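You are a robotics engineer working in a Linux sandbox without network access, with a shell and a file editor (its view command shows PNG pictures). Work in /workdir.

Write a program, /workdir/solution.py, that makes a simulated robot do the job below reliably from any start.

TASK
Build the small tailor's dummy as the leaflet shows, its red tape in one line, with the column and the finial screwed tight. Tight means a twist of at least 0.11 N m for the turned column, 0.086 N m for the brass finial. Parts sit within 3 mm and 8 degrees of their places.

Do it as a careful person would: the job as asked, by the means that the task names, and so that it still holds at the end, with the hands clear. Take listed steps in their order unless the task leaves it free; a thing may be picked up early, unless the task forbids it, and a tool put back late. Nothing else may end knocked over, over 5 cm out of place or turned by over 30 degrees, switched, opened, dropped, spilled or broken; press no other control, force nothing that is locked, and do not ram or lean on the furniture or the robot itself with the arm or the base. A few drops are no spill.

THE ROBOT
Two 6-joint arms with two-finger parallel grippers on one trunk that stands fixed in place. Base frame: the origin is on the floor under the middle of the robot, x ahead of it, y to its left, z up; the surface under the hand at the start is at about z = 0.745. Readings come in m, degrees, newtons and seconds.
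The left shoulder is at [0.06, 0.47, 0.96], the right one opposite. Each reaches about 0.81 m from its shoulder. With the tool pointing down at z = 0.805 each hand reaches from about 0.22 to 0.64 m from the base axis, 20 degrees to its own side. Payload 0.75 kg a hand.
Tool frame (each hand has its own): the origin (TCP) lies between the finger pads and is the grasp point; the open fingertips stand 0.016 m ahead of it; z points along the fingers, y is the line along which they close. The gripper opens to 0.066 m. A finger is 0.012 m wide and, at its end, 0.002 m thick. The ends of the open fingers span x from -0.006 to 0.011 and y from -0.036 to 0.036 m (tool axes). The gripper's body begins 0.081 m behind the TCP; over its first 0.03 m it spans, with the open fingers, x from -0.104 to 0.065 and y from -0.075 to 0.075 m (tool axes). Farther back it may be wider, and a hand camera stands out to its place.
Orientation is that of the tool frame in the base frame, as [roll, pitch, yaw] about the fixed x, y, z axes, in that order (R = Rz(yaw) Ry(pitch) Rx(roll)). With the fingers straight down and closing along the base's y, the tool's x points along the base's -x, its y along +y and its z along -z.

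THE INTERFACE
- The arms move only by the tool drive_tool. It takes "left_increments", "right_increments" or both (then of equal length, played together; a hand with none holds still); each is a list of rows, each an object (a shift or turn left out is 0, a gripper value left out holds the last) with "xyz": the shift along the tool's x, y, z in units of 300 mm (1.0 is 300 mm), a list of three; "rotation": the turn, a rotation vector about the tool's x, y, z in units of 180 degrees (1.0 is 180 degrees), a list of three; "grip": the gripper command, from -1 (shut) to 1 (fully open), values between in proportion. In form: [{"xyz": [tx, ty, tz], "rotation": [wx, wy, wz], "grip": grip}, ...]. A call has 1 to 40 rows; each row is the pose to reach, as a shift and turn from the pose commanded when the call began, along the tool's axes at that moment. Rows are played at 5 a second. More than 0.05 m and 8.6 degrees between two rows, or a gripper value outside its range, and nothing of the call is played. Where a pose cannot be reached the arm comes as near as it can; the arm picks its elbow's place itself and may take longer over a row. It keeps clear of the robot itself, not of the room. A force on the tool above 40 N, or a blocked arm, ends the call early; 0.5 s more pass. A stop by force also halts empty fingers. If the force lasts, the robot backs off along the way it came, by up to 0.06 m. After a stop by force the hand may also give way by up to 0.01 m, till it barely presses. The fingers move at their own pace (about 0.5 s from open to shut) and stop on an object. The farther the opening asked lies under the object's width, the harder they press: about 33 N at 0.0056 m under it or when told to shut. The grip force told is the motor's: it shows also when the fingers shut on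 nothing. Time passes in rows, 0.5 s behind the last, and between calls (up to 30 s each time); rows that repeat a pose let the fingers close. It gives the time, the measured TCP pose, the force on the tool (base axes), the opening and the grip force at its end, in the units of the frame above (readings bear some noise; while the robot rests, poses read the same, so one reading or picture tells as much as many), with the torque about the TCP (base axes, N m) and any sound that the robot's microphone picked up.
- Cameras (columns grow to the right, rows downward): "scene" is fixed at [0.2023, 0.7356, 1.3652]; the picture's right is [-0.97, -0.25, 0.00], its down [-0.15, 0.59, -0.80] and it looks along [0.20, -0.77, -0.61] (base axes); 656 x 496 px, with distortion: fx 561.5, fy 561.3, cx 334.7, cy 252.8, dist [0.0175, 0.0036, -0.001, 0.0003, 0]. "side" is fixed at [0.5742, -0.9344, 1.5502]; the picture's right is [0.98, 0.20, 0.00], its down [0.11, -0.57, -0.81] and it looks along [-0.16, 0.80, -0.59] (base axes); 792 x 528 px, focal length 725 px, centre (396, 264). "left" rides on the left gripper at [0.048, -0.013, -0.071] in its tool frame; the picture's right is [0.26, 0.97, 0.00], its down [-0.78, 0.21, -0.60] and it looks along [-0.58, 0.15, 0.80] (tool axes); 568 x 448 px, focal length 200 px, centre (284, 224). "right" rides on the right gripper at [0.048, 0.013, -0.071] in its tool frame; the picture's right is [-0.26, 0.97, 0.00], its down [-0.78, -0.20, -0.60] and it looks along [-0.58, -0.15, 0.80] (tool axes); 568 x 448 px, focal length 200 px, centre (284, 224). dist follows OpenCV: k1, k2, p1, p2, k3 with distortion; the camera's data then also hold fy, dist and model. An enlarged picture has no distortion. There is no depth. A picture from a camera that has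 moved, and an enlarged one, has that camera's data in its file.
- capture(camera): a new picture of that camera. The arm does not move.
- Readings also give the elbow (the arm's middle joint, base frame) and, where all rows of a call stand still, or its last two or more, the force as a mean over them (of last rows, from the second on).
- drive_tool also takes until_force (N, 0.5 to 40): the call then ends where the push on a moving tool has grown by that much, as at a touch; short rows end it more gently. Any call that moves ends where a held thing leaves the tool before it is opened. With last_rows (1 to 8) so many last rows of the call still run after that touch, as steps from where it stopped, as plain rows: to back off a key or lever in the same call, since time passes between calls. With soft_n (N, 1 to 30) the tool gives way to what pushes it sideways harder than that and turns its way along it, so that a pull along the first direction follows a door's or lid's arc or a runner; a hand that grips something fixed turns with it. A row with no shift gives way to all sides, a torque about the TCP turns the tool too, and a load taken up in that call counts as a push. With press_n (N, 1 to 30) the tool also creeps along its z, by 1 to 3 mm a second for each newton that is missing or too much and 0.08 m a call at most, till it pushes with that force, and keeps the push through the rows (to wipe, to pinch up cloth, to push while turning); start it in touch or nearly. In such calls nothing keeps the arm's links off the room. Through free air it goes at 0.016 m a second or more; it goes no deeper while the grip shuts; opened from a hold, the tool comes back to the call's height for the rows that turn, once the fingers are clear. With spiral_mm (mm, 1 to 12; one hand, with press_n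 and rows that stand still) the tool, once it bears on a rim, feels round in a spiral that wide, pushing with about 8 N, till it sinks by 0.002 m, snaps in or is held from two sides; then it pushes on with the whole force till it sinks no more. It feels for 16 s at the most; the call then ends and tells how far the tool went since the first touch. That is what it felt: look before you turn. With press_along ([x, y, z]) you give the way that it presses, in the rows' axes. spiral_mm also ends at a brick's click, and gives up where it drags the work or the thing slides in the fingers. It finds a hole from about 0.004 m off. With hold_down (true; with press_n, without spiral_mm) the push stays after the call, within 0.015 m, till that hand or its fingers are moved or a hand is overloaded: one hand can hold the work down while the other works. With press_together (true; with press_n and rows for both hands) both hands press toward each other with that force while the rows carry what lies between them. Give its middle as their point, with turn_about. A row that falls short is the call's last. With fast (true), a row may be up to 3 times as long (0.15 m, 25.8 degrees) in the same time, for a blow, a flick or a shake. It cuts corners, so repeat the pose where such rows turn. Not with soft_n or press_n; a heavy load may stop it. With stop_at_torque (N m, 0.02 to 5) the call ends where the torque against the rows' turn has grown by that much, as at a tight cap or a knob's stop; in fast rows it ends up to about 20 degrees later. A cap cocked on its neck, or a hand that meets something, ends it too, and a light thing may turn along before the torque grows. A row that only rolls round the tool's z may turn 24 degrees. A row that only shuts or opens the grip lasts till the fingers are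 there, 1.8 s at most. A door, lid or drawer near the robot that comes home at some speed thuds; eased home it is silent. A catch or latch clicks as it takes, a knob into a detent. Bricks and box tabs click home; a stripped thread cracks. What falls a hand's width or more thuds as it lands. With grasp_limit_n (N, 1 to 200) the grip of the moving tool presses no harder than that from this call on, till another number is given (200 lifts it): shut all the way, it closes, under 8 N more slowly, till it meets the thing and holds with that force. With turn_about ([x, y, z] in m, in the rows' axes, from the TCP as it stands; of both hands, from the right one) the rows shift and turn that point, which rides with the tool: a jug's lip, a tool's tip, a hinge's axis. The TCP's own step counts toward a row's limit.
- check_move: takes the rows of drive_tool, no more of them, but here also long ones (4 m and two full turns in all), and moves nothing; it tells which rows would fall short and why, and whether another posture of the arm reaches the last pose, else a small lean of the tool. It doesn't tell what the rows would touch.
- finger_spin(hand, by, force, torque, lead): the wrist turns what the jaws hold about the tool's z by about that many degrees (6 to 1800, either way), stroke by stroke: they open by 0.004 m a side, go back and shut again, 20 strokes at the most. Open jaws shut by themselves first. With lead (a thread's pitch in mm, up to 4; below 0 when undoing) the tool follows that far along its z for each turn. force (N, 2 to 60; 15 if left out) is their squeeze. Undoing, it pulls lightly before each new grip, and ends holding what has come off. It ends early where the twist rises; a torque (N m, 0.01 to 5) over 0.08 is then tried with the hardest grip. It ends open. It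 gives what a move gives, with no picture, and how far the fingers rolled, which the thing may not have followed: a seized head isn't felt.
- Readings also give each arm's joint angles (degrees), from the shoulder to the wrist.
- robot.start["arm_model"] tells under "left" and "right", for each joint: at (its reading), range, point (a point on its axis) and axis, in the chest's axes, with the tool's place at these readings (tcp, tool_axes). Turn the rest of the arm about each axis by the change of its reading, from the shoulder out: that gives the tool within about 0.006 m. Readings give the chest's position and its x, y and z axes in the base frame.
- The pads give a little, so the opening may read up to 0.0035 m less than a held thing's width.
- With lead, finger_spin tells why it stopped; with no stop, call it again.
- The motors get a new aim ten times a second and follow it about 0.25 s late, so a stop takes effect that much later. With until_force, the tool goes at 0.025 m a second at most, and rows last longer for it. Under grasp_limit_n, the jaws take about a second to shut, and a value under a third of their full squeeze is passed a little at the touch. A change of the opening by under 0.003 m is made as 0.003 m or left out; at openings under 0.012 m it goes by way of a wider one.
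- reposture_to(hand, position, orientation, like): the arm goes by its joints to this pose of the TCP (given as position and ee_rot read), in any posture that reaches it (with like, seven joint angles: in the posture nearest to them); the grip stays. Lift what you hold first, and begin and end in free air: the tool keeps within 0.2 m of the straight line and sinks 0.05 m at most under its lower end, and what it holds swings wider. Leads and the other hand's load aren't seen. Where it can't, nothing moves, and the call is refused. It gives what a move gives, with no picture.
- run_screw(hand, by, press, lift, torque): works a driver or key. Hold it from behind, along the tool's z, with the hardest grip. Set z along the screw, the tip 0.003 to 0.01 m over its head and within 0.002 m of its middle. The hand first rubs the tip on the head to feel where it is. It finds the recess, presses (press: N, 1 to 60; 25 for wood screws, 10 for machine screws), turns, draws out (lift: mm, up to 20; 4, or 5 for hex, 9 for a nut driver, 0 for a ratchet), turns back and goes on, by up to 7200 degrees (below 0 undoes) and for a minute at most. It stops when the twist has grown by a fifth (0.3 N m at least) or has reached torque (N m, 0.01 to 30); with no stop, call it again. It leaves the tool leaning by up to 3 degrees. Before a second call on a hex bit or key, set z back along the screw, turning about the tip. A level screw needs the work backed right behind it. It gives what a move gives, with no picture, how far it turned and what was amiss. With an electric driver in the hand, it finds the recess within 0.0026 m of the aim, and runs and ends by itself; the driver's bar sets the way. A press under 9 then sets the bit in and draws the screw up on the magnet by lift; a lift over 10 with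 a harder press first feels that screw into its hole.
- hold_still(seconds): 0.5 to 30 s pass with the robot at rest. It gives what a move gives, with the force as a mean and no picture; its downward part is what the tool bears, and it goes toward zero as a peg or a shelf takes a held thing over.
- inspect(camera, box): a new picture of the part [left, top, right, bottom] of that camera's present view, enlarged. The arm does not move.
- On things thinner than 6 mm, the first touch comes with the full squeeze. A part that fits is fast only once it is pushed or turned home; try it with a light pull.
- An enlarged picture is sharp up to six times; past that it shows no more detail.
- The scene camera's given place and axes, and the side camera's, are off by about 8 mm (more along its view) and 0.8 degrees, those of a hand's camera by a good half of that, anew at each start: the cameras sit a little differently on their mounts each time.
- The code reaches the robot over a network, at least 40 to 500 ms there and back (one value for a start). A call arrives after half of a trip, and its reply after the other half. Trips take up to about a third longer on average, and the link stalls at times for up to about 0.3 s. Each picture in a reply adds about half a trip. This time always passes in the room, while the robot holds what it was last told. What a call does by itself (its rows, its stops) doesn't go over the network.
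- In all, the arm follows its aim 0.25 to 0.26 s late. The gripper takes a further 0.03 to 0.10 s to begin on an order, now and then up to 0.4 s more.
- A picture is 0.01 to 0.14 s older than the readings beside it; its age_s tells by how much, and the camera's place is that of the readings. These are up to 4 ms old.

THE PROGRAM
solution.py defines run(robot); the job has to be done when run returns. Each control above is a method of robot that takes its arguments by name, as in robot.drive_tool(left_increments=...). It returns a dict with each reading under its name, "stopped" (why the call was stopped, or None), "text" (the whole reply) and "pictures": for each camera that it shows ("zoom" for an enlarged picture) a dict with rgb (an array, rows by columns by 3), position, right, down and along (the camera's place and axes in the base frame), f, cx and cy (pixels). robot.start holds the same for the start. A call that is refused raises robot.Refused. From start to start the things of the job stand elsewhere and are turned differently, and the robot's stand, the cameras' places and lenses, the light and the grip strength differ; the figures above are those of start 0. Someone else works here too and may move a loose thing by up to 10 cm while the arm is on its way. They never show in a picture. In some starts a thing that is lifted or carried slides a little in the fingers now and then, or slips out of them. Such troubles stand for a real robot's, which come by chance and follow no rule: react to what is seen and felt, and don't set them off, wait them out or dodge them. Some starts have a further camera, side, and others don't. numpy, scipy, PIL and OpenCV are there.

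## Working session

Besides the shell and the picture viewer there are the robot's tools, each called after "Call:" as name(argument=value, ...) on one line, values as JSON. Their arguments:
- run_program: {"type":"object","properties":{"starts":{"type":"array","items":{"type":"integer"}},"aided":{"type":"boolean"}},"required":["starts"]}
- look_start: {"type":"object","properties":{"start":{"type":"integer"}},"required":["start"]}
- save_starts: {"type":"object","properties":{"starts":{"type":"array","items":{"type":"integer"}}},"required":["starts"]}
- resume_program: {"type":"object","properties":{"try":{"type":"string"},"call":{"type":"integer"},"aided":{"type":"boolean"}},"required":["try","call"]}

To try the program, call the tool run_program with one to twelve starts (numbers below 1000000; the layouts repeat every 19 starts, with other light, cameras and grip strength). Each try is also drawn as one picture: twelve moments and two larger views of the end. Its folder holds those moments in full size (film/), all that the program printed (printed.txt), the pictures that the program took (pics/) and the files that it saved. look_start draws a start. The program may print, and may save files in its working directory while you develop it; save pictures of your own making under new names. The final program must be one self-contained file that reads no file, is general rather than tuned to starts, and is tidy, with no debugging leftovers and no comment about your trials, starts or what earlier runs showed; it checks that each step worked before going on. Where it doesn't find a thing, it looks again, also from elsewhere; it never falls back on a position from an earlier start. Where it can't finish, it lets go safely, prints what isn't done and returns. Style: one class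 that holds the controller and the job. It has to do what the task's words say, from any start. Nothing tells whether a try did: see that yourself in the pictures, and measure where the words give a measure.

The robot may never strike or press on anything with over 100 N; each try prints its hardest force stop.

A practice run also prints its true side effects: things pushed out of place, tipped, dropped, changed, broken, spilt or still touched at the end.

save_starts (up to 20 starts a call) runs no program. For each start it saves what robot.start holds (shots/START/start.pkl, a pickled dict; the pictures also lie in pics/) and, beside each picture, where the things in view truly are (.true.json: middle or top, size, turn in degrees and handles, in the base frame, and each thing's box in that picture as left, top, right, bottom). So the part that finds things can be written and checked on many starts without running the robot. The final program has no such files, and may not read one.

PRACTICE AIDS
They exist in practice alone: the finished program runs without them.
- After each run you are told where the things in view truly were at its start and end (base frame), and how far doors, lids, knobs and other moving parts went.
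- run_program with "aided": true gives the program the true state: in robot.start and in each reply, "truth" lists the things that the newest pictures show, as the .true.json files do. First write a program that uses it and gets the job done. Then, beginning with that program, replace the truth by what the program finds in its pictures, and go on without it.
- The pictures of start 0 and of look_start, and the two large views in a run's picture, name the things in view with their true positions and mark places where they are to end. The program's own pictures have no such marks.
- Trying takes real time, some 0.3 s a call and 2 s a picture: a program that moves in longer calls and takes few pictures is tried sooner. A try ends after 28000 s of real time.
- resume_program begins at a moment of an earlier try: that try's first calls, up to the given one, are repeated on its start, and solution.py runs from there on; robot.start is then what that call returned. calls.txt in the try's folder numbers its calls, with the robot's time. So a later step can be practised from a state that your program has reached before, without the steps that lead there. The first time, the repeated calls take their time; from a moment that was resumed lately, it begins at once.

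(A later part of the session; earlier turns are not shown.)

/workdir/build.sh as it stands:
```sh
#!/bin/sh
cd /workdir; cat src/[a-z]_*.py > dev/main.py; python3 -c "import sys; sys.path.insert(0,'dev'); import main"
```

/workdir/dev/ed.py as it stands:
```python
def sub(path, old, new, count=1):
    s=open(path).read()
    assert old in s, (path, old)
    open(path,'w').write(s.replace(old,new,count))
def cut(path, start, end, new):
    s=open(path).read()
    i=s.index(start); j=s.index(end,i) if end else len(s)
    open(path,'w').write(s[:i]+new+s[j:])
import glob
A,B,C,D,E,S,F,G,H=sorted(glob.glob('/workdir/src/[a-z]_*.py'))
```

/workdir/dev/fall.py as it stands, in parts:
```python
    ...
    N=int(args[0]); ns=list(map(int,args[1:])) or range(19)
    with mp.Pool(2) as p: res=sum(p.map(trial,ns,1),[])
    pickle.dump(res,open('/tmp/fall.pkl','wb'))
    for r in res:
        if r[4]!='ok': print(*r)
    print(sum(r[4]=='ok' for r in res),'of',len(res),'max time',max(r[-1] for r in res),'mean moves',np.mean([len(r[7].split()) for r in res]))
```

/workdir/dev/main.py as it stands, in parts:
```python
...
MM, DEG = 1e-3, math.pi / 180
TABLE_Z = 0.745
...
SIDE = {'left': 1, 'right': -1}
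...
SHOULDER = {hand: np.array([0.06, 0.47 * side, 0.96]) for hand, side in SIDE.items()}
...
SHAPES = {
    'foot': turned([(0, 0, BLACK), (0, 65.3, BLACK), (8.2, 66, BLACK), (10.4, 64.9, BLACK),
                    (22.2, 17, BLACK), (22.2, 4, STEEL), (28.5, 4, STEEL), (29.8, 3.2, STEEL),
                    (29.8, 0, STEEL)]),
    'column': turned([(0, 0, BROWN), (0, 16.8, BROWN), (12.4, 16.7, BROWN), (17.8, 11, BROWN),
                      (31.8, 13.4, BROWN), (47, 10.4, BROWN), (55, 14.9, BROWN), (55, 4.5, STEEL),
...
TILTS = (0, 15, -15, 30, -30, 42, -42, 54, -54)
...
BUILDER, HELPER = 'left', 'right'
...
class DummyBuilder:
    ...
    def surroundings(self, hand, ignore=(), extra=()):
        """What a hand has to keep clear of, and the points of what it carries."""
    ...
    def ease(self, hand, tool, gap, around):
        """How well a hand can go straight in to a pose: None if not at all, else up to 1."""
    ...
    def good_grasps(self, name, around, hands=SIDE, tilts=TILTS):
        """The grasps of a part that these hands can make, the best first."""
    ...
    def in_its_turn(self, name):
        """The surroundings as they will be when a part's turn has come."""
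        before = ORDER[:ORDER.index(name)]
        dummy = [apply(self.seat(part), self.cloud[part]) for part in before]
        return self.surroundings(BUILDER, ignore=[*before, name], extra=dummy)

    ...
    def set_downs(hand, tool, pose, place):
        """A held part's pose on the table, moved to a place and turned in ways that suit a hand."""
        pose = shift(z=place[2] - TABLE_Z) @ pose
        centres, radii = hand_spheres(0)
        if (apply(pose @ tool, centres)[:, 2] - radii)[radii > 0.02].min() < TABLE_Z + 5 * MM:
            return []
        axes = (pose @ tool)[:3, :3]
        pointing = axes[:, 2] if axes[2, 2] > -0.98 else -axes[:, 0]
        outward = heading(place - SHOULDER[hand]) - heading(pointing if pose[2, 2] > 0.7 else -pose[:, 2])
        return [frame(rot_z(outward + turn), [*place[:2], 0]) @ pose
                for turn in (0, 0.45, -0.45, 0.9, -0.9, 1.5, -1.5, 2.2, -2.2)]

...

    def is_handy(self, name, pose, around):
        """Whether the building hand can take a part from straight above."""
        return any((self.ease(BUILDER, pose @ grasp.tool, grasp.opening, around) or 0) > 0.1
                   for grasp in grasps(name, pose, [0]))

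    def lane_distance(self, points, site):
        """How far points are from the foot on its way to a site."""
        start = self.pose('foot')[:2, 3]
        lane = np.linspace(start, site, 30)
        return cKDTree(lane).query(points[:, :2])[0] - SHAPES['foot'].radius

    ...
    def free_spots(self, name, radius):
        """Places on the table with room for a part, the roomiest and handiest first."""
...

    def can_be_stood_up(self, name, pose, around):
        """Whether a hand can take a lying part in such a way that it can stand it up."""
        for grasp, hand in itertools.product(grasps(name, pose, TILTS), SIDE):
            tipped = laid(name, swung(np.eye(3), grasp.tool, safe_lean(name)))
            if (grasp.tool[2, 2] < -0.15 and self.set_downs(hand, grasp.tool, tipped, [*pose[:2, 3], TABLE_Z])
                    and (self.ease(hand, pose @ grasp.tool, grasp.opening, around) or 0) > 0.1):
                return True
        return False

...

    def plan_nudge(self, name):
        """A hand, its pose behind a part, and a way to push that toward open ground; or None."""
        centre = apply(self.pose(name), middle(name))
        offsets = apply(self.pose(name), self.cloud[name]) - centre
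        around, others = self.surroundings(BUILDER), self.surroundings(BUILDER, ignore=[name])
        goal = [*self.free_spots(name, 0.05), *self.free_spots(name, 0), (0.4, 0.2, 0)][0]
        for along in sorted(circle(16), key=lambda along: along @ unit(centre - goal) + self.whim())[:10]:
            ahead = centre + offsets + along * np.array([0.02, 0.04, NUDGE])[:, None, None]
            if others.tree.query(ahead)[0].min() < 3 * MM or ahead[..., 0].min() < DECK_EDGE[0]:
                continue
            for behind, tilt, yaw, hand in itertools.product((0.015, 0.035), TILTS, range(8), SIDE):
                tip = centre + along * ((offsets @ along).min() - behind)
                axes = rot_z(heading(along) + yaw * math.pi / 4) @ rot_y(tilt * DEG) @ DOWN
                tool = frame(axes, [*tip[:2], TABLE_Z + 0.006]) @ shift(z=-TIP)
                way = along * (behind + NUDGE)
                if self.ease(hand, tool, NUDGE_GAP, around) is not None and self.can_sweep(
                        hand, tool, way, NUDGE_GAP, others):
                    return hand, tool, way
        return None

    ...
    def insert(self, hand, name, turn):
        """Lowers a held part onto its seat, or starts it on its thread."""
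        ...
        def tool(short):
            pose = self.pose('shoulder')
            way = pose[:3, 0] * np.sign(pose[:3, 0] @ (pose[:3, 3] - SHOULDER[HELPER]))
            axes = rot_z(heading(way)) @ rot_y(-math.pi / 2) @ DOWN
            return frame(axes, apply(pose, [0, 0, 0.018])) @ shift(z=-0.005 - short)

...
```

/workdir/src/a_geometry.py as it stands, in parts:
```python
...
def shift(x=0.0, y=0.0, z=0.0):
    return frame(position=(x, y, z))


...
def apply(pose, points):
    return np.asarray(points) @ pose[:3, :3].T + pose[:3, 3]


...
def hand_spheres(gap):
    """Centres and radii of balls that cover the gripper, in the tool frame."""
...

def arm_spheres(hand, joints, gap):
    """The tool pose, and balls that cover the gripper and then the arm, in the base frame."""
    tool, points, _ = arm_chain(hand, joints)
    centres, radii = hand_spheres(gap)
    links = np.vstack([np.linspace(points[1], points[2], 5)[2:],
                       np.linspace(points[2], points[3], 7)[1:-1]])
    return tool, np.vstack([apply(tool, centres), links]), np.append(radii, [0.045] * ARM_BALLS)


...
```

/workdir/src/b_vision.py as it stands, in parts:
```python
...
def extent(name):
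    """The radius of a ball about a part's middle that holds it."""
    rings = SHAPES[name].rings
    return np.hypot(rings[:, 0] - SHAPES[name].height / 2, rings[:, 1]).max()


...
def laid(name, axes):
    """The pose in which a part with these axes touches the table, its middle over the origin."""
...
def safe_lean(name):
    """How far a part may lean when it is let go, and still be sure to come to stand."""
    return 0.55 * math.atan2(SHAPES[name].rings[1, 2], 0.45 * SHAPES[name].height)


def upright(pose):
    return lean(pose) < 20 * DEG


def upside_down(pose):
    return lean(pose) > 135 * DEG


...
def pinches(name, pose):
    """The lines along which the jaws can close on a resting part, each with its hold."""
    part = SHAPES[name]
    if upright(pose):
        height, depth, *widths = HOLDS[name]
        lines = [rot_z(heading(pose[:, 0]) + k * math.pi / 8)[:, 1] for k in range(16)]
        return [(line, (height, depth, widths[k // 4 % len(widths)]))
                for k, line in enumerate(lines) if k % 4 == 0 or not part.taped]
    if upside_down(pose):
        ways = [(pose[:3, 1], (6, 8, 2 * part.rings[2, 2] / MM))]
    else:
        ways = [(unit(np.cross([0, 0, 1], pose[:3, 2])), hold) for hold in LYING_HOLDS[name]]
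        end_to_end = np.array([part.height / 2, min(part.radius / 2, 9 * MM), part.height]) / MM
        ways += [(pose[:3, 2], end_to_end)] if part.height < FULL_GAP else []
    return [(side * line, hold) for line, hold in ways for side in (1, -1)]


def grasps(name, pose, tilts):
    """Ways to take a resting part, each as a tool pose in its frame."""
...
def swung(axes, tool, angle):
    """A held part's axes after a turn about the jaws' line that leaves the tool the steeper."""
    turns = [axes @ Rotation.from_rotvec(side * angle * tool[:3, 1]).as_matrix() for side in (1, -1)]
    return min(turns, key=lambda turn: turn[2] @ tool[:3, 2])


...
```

```bash
cd /workdir; python3 - <<'E'
import sys; sys.path.insert(0,'dev')
from ed import *
sub(B,"ways = [(pose[:3, 1], (6, 8, 2 * part.rings[2, 2] / MM))]","ways = [(pose[:3, 1], (4, 6, 2 * part.rings[1:3, 2].max() / MM))]")
sub(A,"def arm_spheres(",'''def clears_table(tool):
    centres, radii = hand_spheres(0)
    return (apply(tool, centres)[:, 2] - radii)[radii > 0.02].min() > TABLE_Z + 5 * MM


def arm_spheres(''')
cut(F,"        centres, radii = hand_spheres(0)","        axes = (pose @ tool)","")
cut(F,"    def can_be_stood_up(","    def plan_nudge(",'''    def is_easy(self, hand, pose, grasp, around):
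        return (self.ease(hand, pose @ grasp.tool, grasp.opening, around) or 0) > 0.1

    def plan_relay(self, name):
        """A grasp and a place that make a part handy, or are a step toward that; or None."""
        def standing(tool):
            return laid(name, np.eye(3))

        def tipped(tool):
            return laid(name, swung(np.eye(3), tool, safe_lean(name)))

        def on_its_side(tool):
            return laid(name, swung(pose[:3, :3], tool, 90 * DEG))

        def as_it_is(tool):
            return laid(name, pose[:3, :3])

        def handy(spot):
            return any(self.is_easy(BUILDER, shift(*spot), grasp, later)
                       for grasp in grasps(name, shift(*spot), [0]))

        def nearer(spot):
            builder = SHOULDER[BUILDER][:2]
            return math.dist(spot[:2], builder) < math.dist(pose[:2, 3], builder) - 0.05

        def can_be_stood_up(place):
            return any(self.is_easy(hand, place, grasp, around) for grasp in raisers for hand in SIDE)

        def any_will_do(_):
            return True

        pose, options = self.pose(name), {}
        around, later = self.surroundings(BUILDER, ignore=[name]), self.in_its_turn(name)
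        for grasp in self.good_grasps(name, around):
            options.setdefault((grasp.hand, *np.round(grasp.tool[2, :3], 1)), grasp)
        raisers = [grasp for grasp in grasps(name, pose, TILTS)
                   if grasp.tool[2, 2] < -0.15 and clears_table(tipped(grasp.tool) @ grasp.tool)]
        aims = [(standing, spot_test, any_will_do) for spot_test in (handy, nearer, any_will_do)]
        if upside_down(pose):
            aims = [(on_its_side, any_will_do, any_will_do), (as_it_is, nearer, any_will_do)]
        elif not upright(pose):
            aims += [(tipped, any_will_do, any_will_do), (as_it_is, any_will_do, can_be_stood_up),
                     (as_it_is, nearer, any_will_do)]
        for attitude, spot_test, place_test in aims:
            holds = [grasp for grasp in options.values() if clears_table(attitude(grasp.tool) @ grasp.tool)]
            spots = self.free_spots(name, SHAPES[name].radius if attitude is standing else extent(name))
            for spot in filter(spot_test, spots if holds else []):
                for grasp in holds:
                    for place in self.set_downs(grasp.hand, grasp.tool, attitude(grasp.tool), spot):
                        if self.is_easy(grasp.hand, place, grasp, around) and place_test(place):
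                            return grasp, place
        return None

''')
cut(F,"    def is_handy(","    def lane_distance(","")
sub('dev/fall.py',"res=sum(p.map(trial,ns,1),[])","res=[]; [(res.extend(o),[print(*r,flush=True) for r in o if r[4]!='ok' or r[-1]>40]) for o in p.imap_unordered(trial,ns)]")
sub('dev/fall.py',"    for r in res:\n        if r[4]!='ok': print(*r)\n","")
E
./build.sh; cd /tmp; export OMP_NUM_THREADS=1 OPENBLAS_NUM_THREADS=1; time timeout 570 python3 /workdir/dev/fall.py 12 | cut -c1-220
```

```text
2 5 finial 117 FAIL [0.55 0.62] -84 fin:l0>(51,58) fin:l0>(47,56) fin:l0>(43,54) fin:l0>(39,52) fin:l0>(35,50) NUDGE>(41,50) fin:l0>(37,52) NUDGE>(43,52) 88.2
3 9 finial 117 FAIL [ 0.53 -0.22] -78 fin:r-15>(34,7) fin:l0>(29,9) fin:l0>(41,31) fin:l0>(39,39) fin:l0>(35,41) NUDGE>(41,41) fin:l0>(37,43) NUDGE>(43,43) 94.5
5 6 finial 117 FAIL [0.42 0.18] -145 fin:l30>(41,23) fin:l0>(39,27) fin:l0>(35,29) fin:l0>(31,31) NUDGE>(36,29) fin:l0>(28,25) NUDGE>(34,27) fin:l0>(33,33) 72.6
6 7 finial 117 FAIL [0.46 0.09] -79 NUDGE>(48,15) fin:l-15>(47,21) fin:l0>(43,27) fin:l0>(39,29) fin:l0>(35,31) fin:l0>(31,33) NUDGE>(37,33) fin:l0>(33,35) 73.7
7 4 column 93 FAIL [ 0.21 -0.22] -82 NUDGE>(20,-12) NUDGE>(20,-6) NUDGE>(20,0) NUDGE>(20,5) NONUDGE 2.4
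9 3 finial 117 FAIL [ 0.53 -0.16] 84 fin:r-15>(32,5) fin:l0>(29,9) fin:l0>(26,12) fin:l0>(26,18) fin:l0>(26,25) NUDGE>(26,19) fin:l0>(28,26) NUDGE>(32,31) 73.4
8 1 finial 117 FAIL [0.61 0.61] 168 fin:l-15>(53,60) fin:l0>(49,60) fin:l0>(45,58) fin:l0>(41,56) fin:l0>(37,54) NUDGE>(43,54) fin:l0>(39,52) fin:l0>(35,50) 89.3
11 4 disc 0 FAIL [ 0.62 -0.03] 34 NONUDGE 0.7
11 6 finial 90 TROUBLE no clear way for the left arm [0.26 0.39] 122 fin:l0>(37,36) fin:l-42 1.8
11 8 collar 0 FAIL [0.61 0.01] 150 NONUDGE 0.5
13 4 column 93 FAIL [ 0.58 -0.02] -100 NONUDGE 0.6
13 6 neck 0 FAIL [ 0.64 -0.08] 94 NONUDGE 0.6
15 10 finial 117 FAIL [ 0.64 -0.2 ] -26 fin:r30>(34,7) fin:l-15>(29,9) fin:l0>(41,31) fin:l0>(37,33) fin:l15>(33,35) NUDGE>(38,37) fin:l0>(35,41) NUDGE>(41,41) 59.0
15 11 column 93 FAIL [0.57 0.01] 110 NONUDGE 0.4
18 2 neck 93 FAIL [0.27 0.22] 169 NONUDGE 1.1
17 2 finial 117 FAIL [0.38 0.57] -123 fin:l0>(33,60) NUDGE>(39,60) fin:l0>(35,58) NUDGE>(41,58) fin:l0>(37,56) fin:l0>(31,60) NUDGE>(37,60) fin:l0>(33,58) 76.9
17 4 finial 117 FAIL [0.57 0.22] 107 fin:l-15>(51,23) fin:l0>(47,27) fin:l0>(43,29) fin:l0>(39,31) fin:l0>(35,33) NUDGE>(41,33) fin:l0>(37,35) fin:l0>(35,43) 74.4
17 9 finial 117 FAIL [0.63 0.41] -137 fin:l-15>(53,41) fin:l0>(49,41) fin:l0>(45,43) fin:l0>(41,41) fin:l0>(37,43) NUDGE>(43,43) fin:l0>(39,41) fin:l0>(35,43) 73.9
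17 11 neck 93 FAIL [ 0.62 -0.03] 106 NONUDGE 0.7
209 of 228 max time 94.5 mean moves 2.030701754385965
real	8m56.620s
user	15m3.201s
sys	0m0.198s
```

```bash
cd /workdir; ls; ls src dev; wc -l src/*.py dev/main.py; cat build.sh
```

```text
build.sh
dev
last.sh
lg.sh
mont.py
pics
runs
shots
solution.py
src
start0
v
dev:
__pycache__
bad.py
colfit.py
cols.pkl
dbg.py
devlog.py
dry.py
ed.py
exp.py
exp2.py
exp_col.py
exp_col2.py
fake.py
fall.py
fallwhy.py
fingerfit.py
fric.py
harness.py
kin.py
kinfit.py
kinfit2.py
main.py
rings.pkl
shapefit.py
sol_drop.py
sol_full.py
sol_survey.py
state.pkl
view.py
vis.py

src:
a_geometry.py
b_vision.py
c_filter.py
d_motion.py
e_travel.py
e_tsearch.py
f_plan.py
g_handle.py
h_build.py
   228 src/a_geometry.py
   534 src/b_vision.py
   314 src/c_filter.py
   106 src/d_motion.py
   115 src/e_travel.py
   122 src/e_tsearch.py
   211 src/f_plan.py
   137 src/g_handle.py
   278 src/h_build.py
  2045 dev/main.py
  4090 total
#!/bin/sh
cd /workdir; cat src/[a-z]_*.py > dev/main.py; python3 -c "import sys; sys.path.insert(0,'dev'); import main"
```

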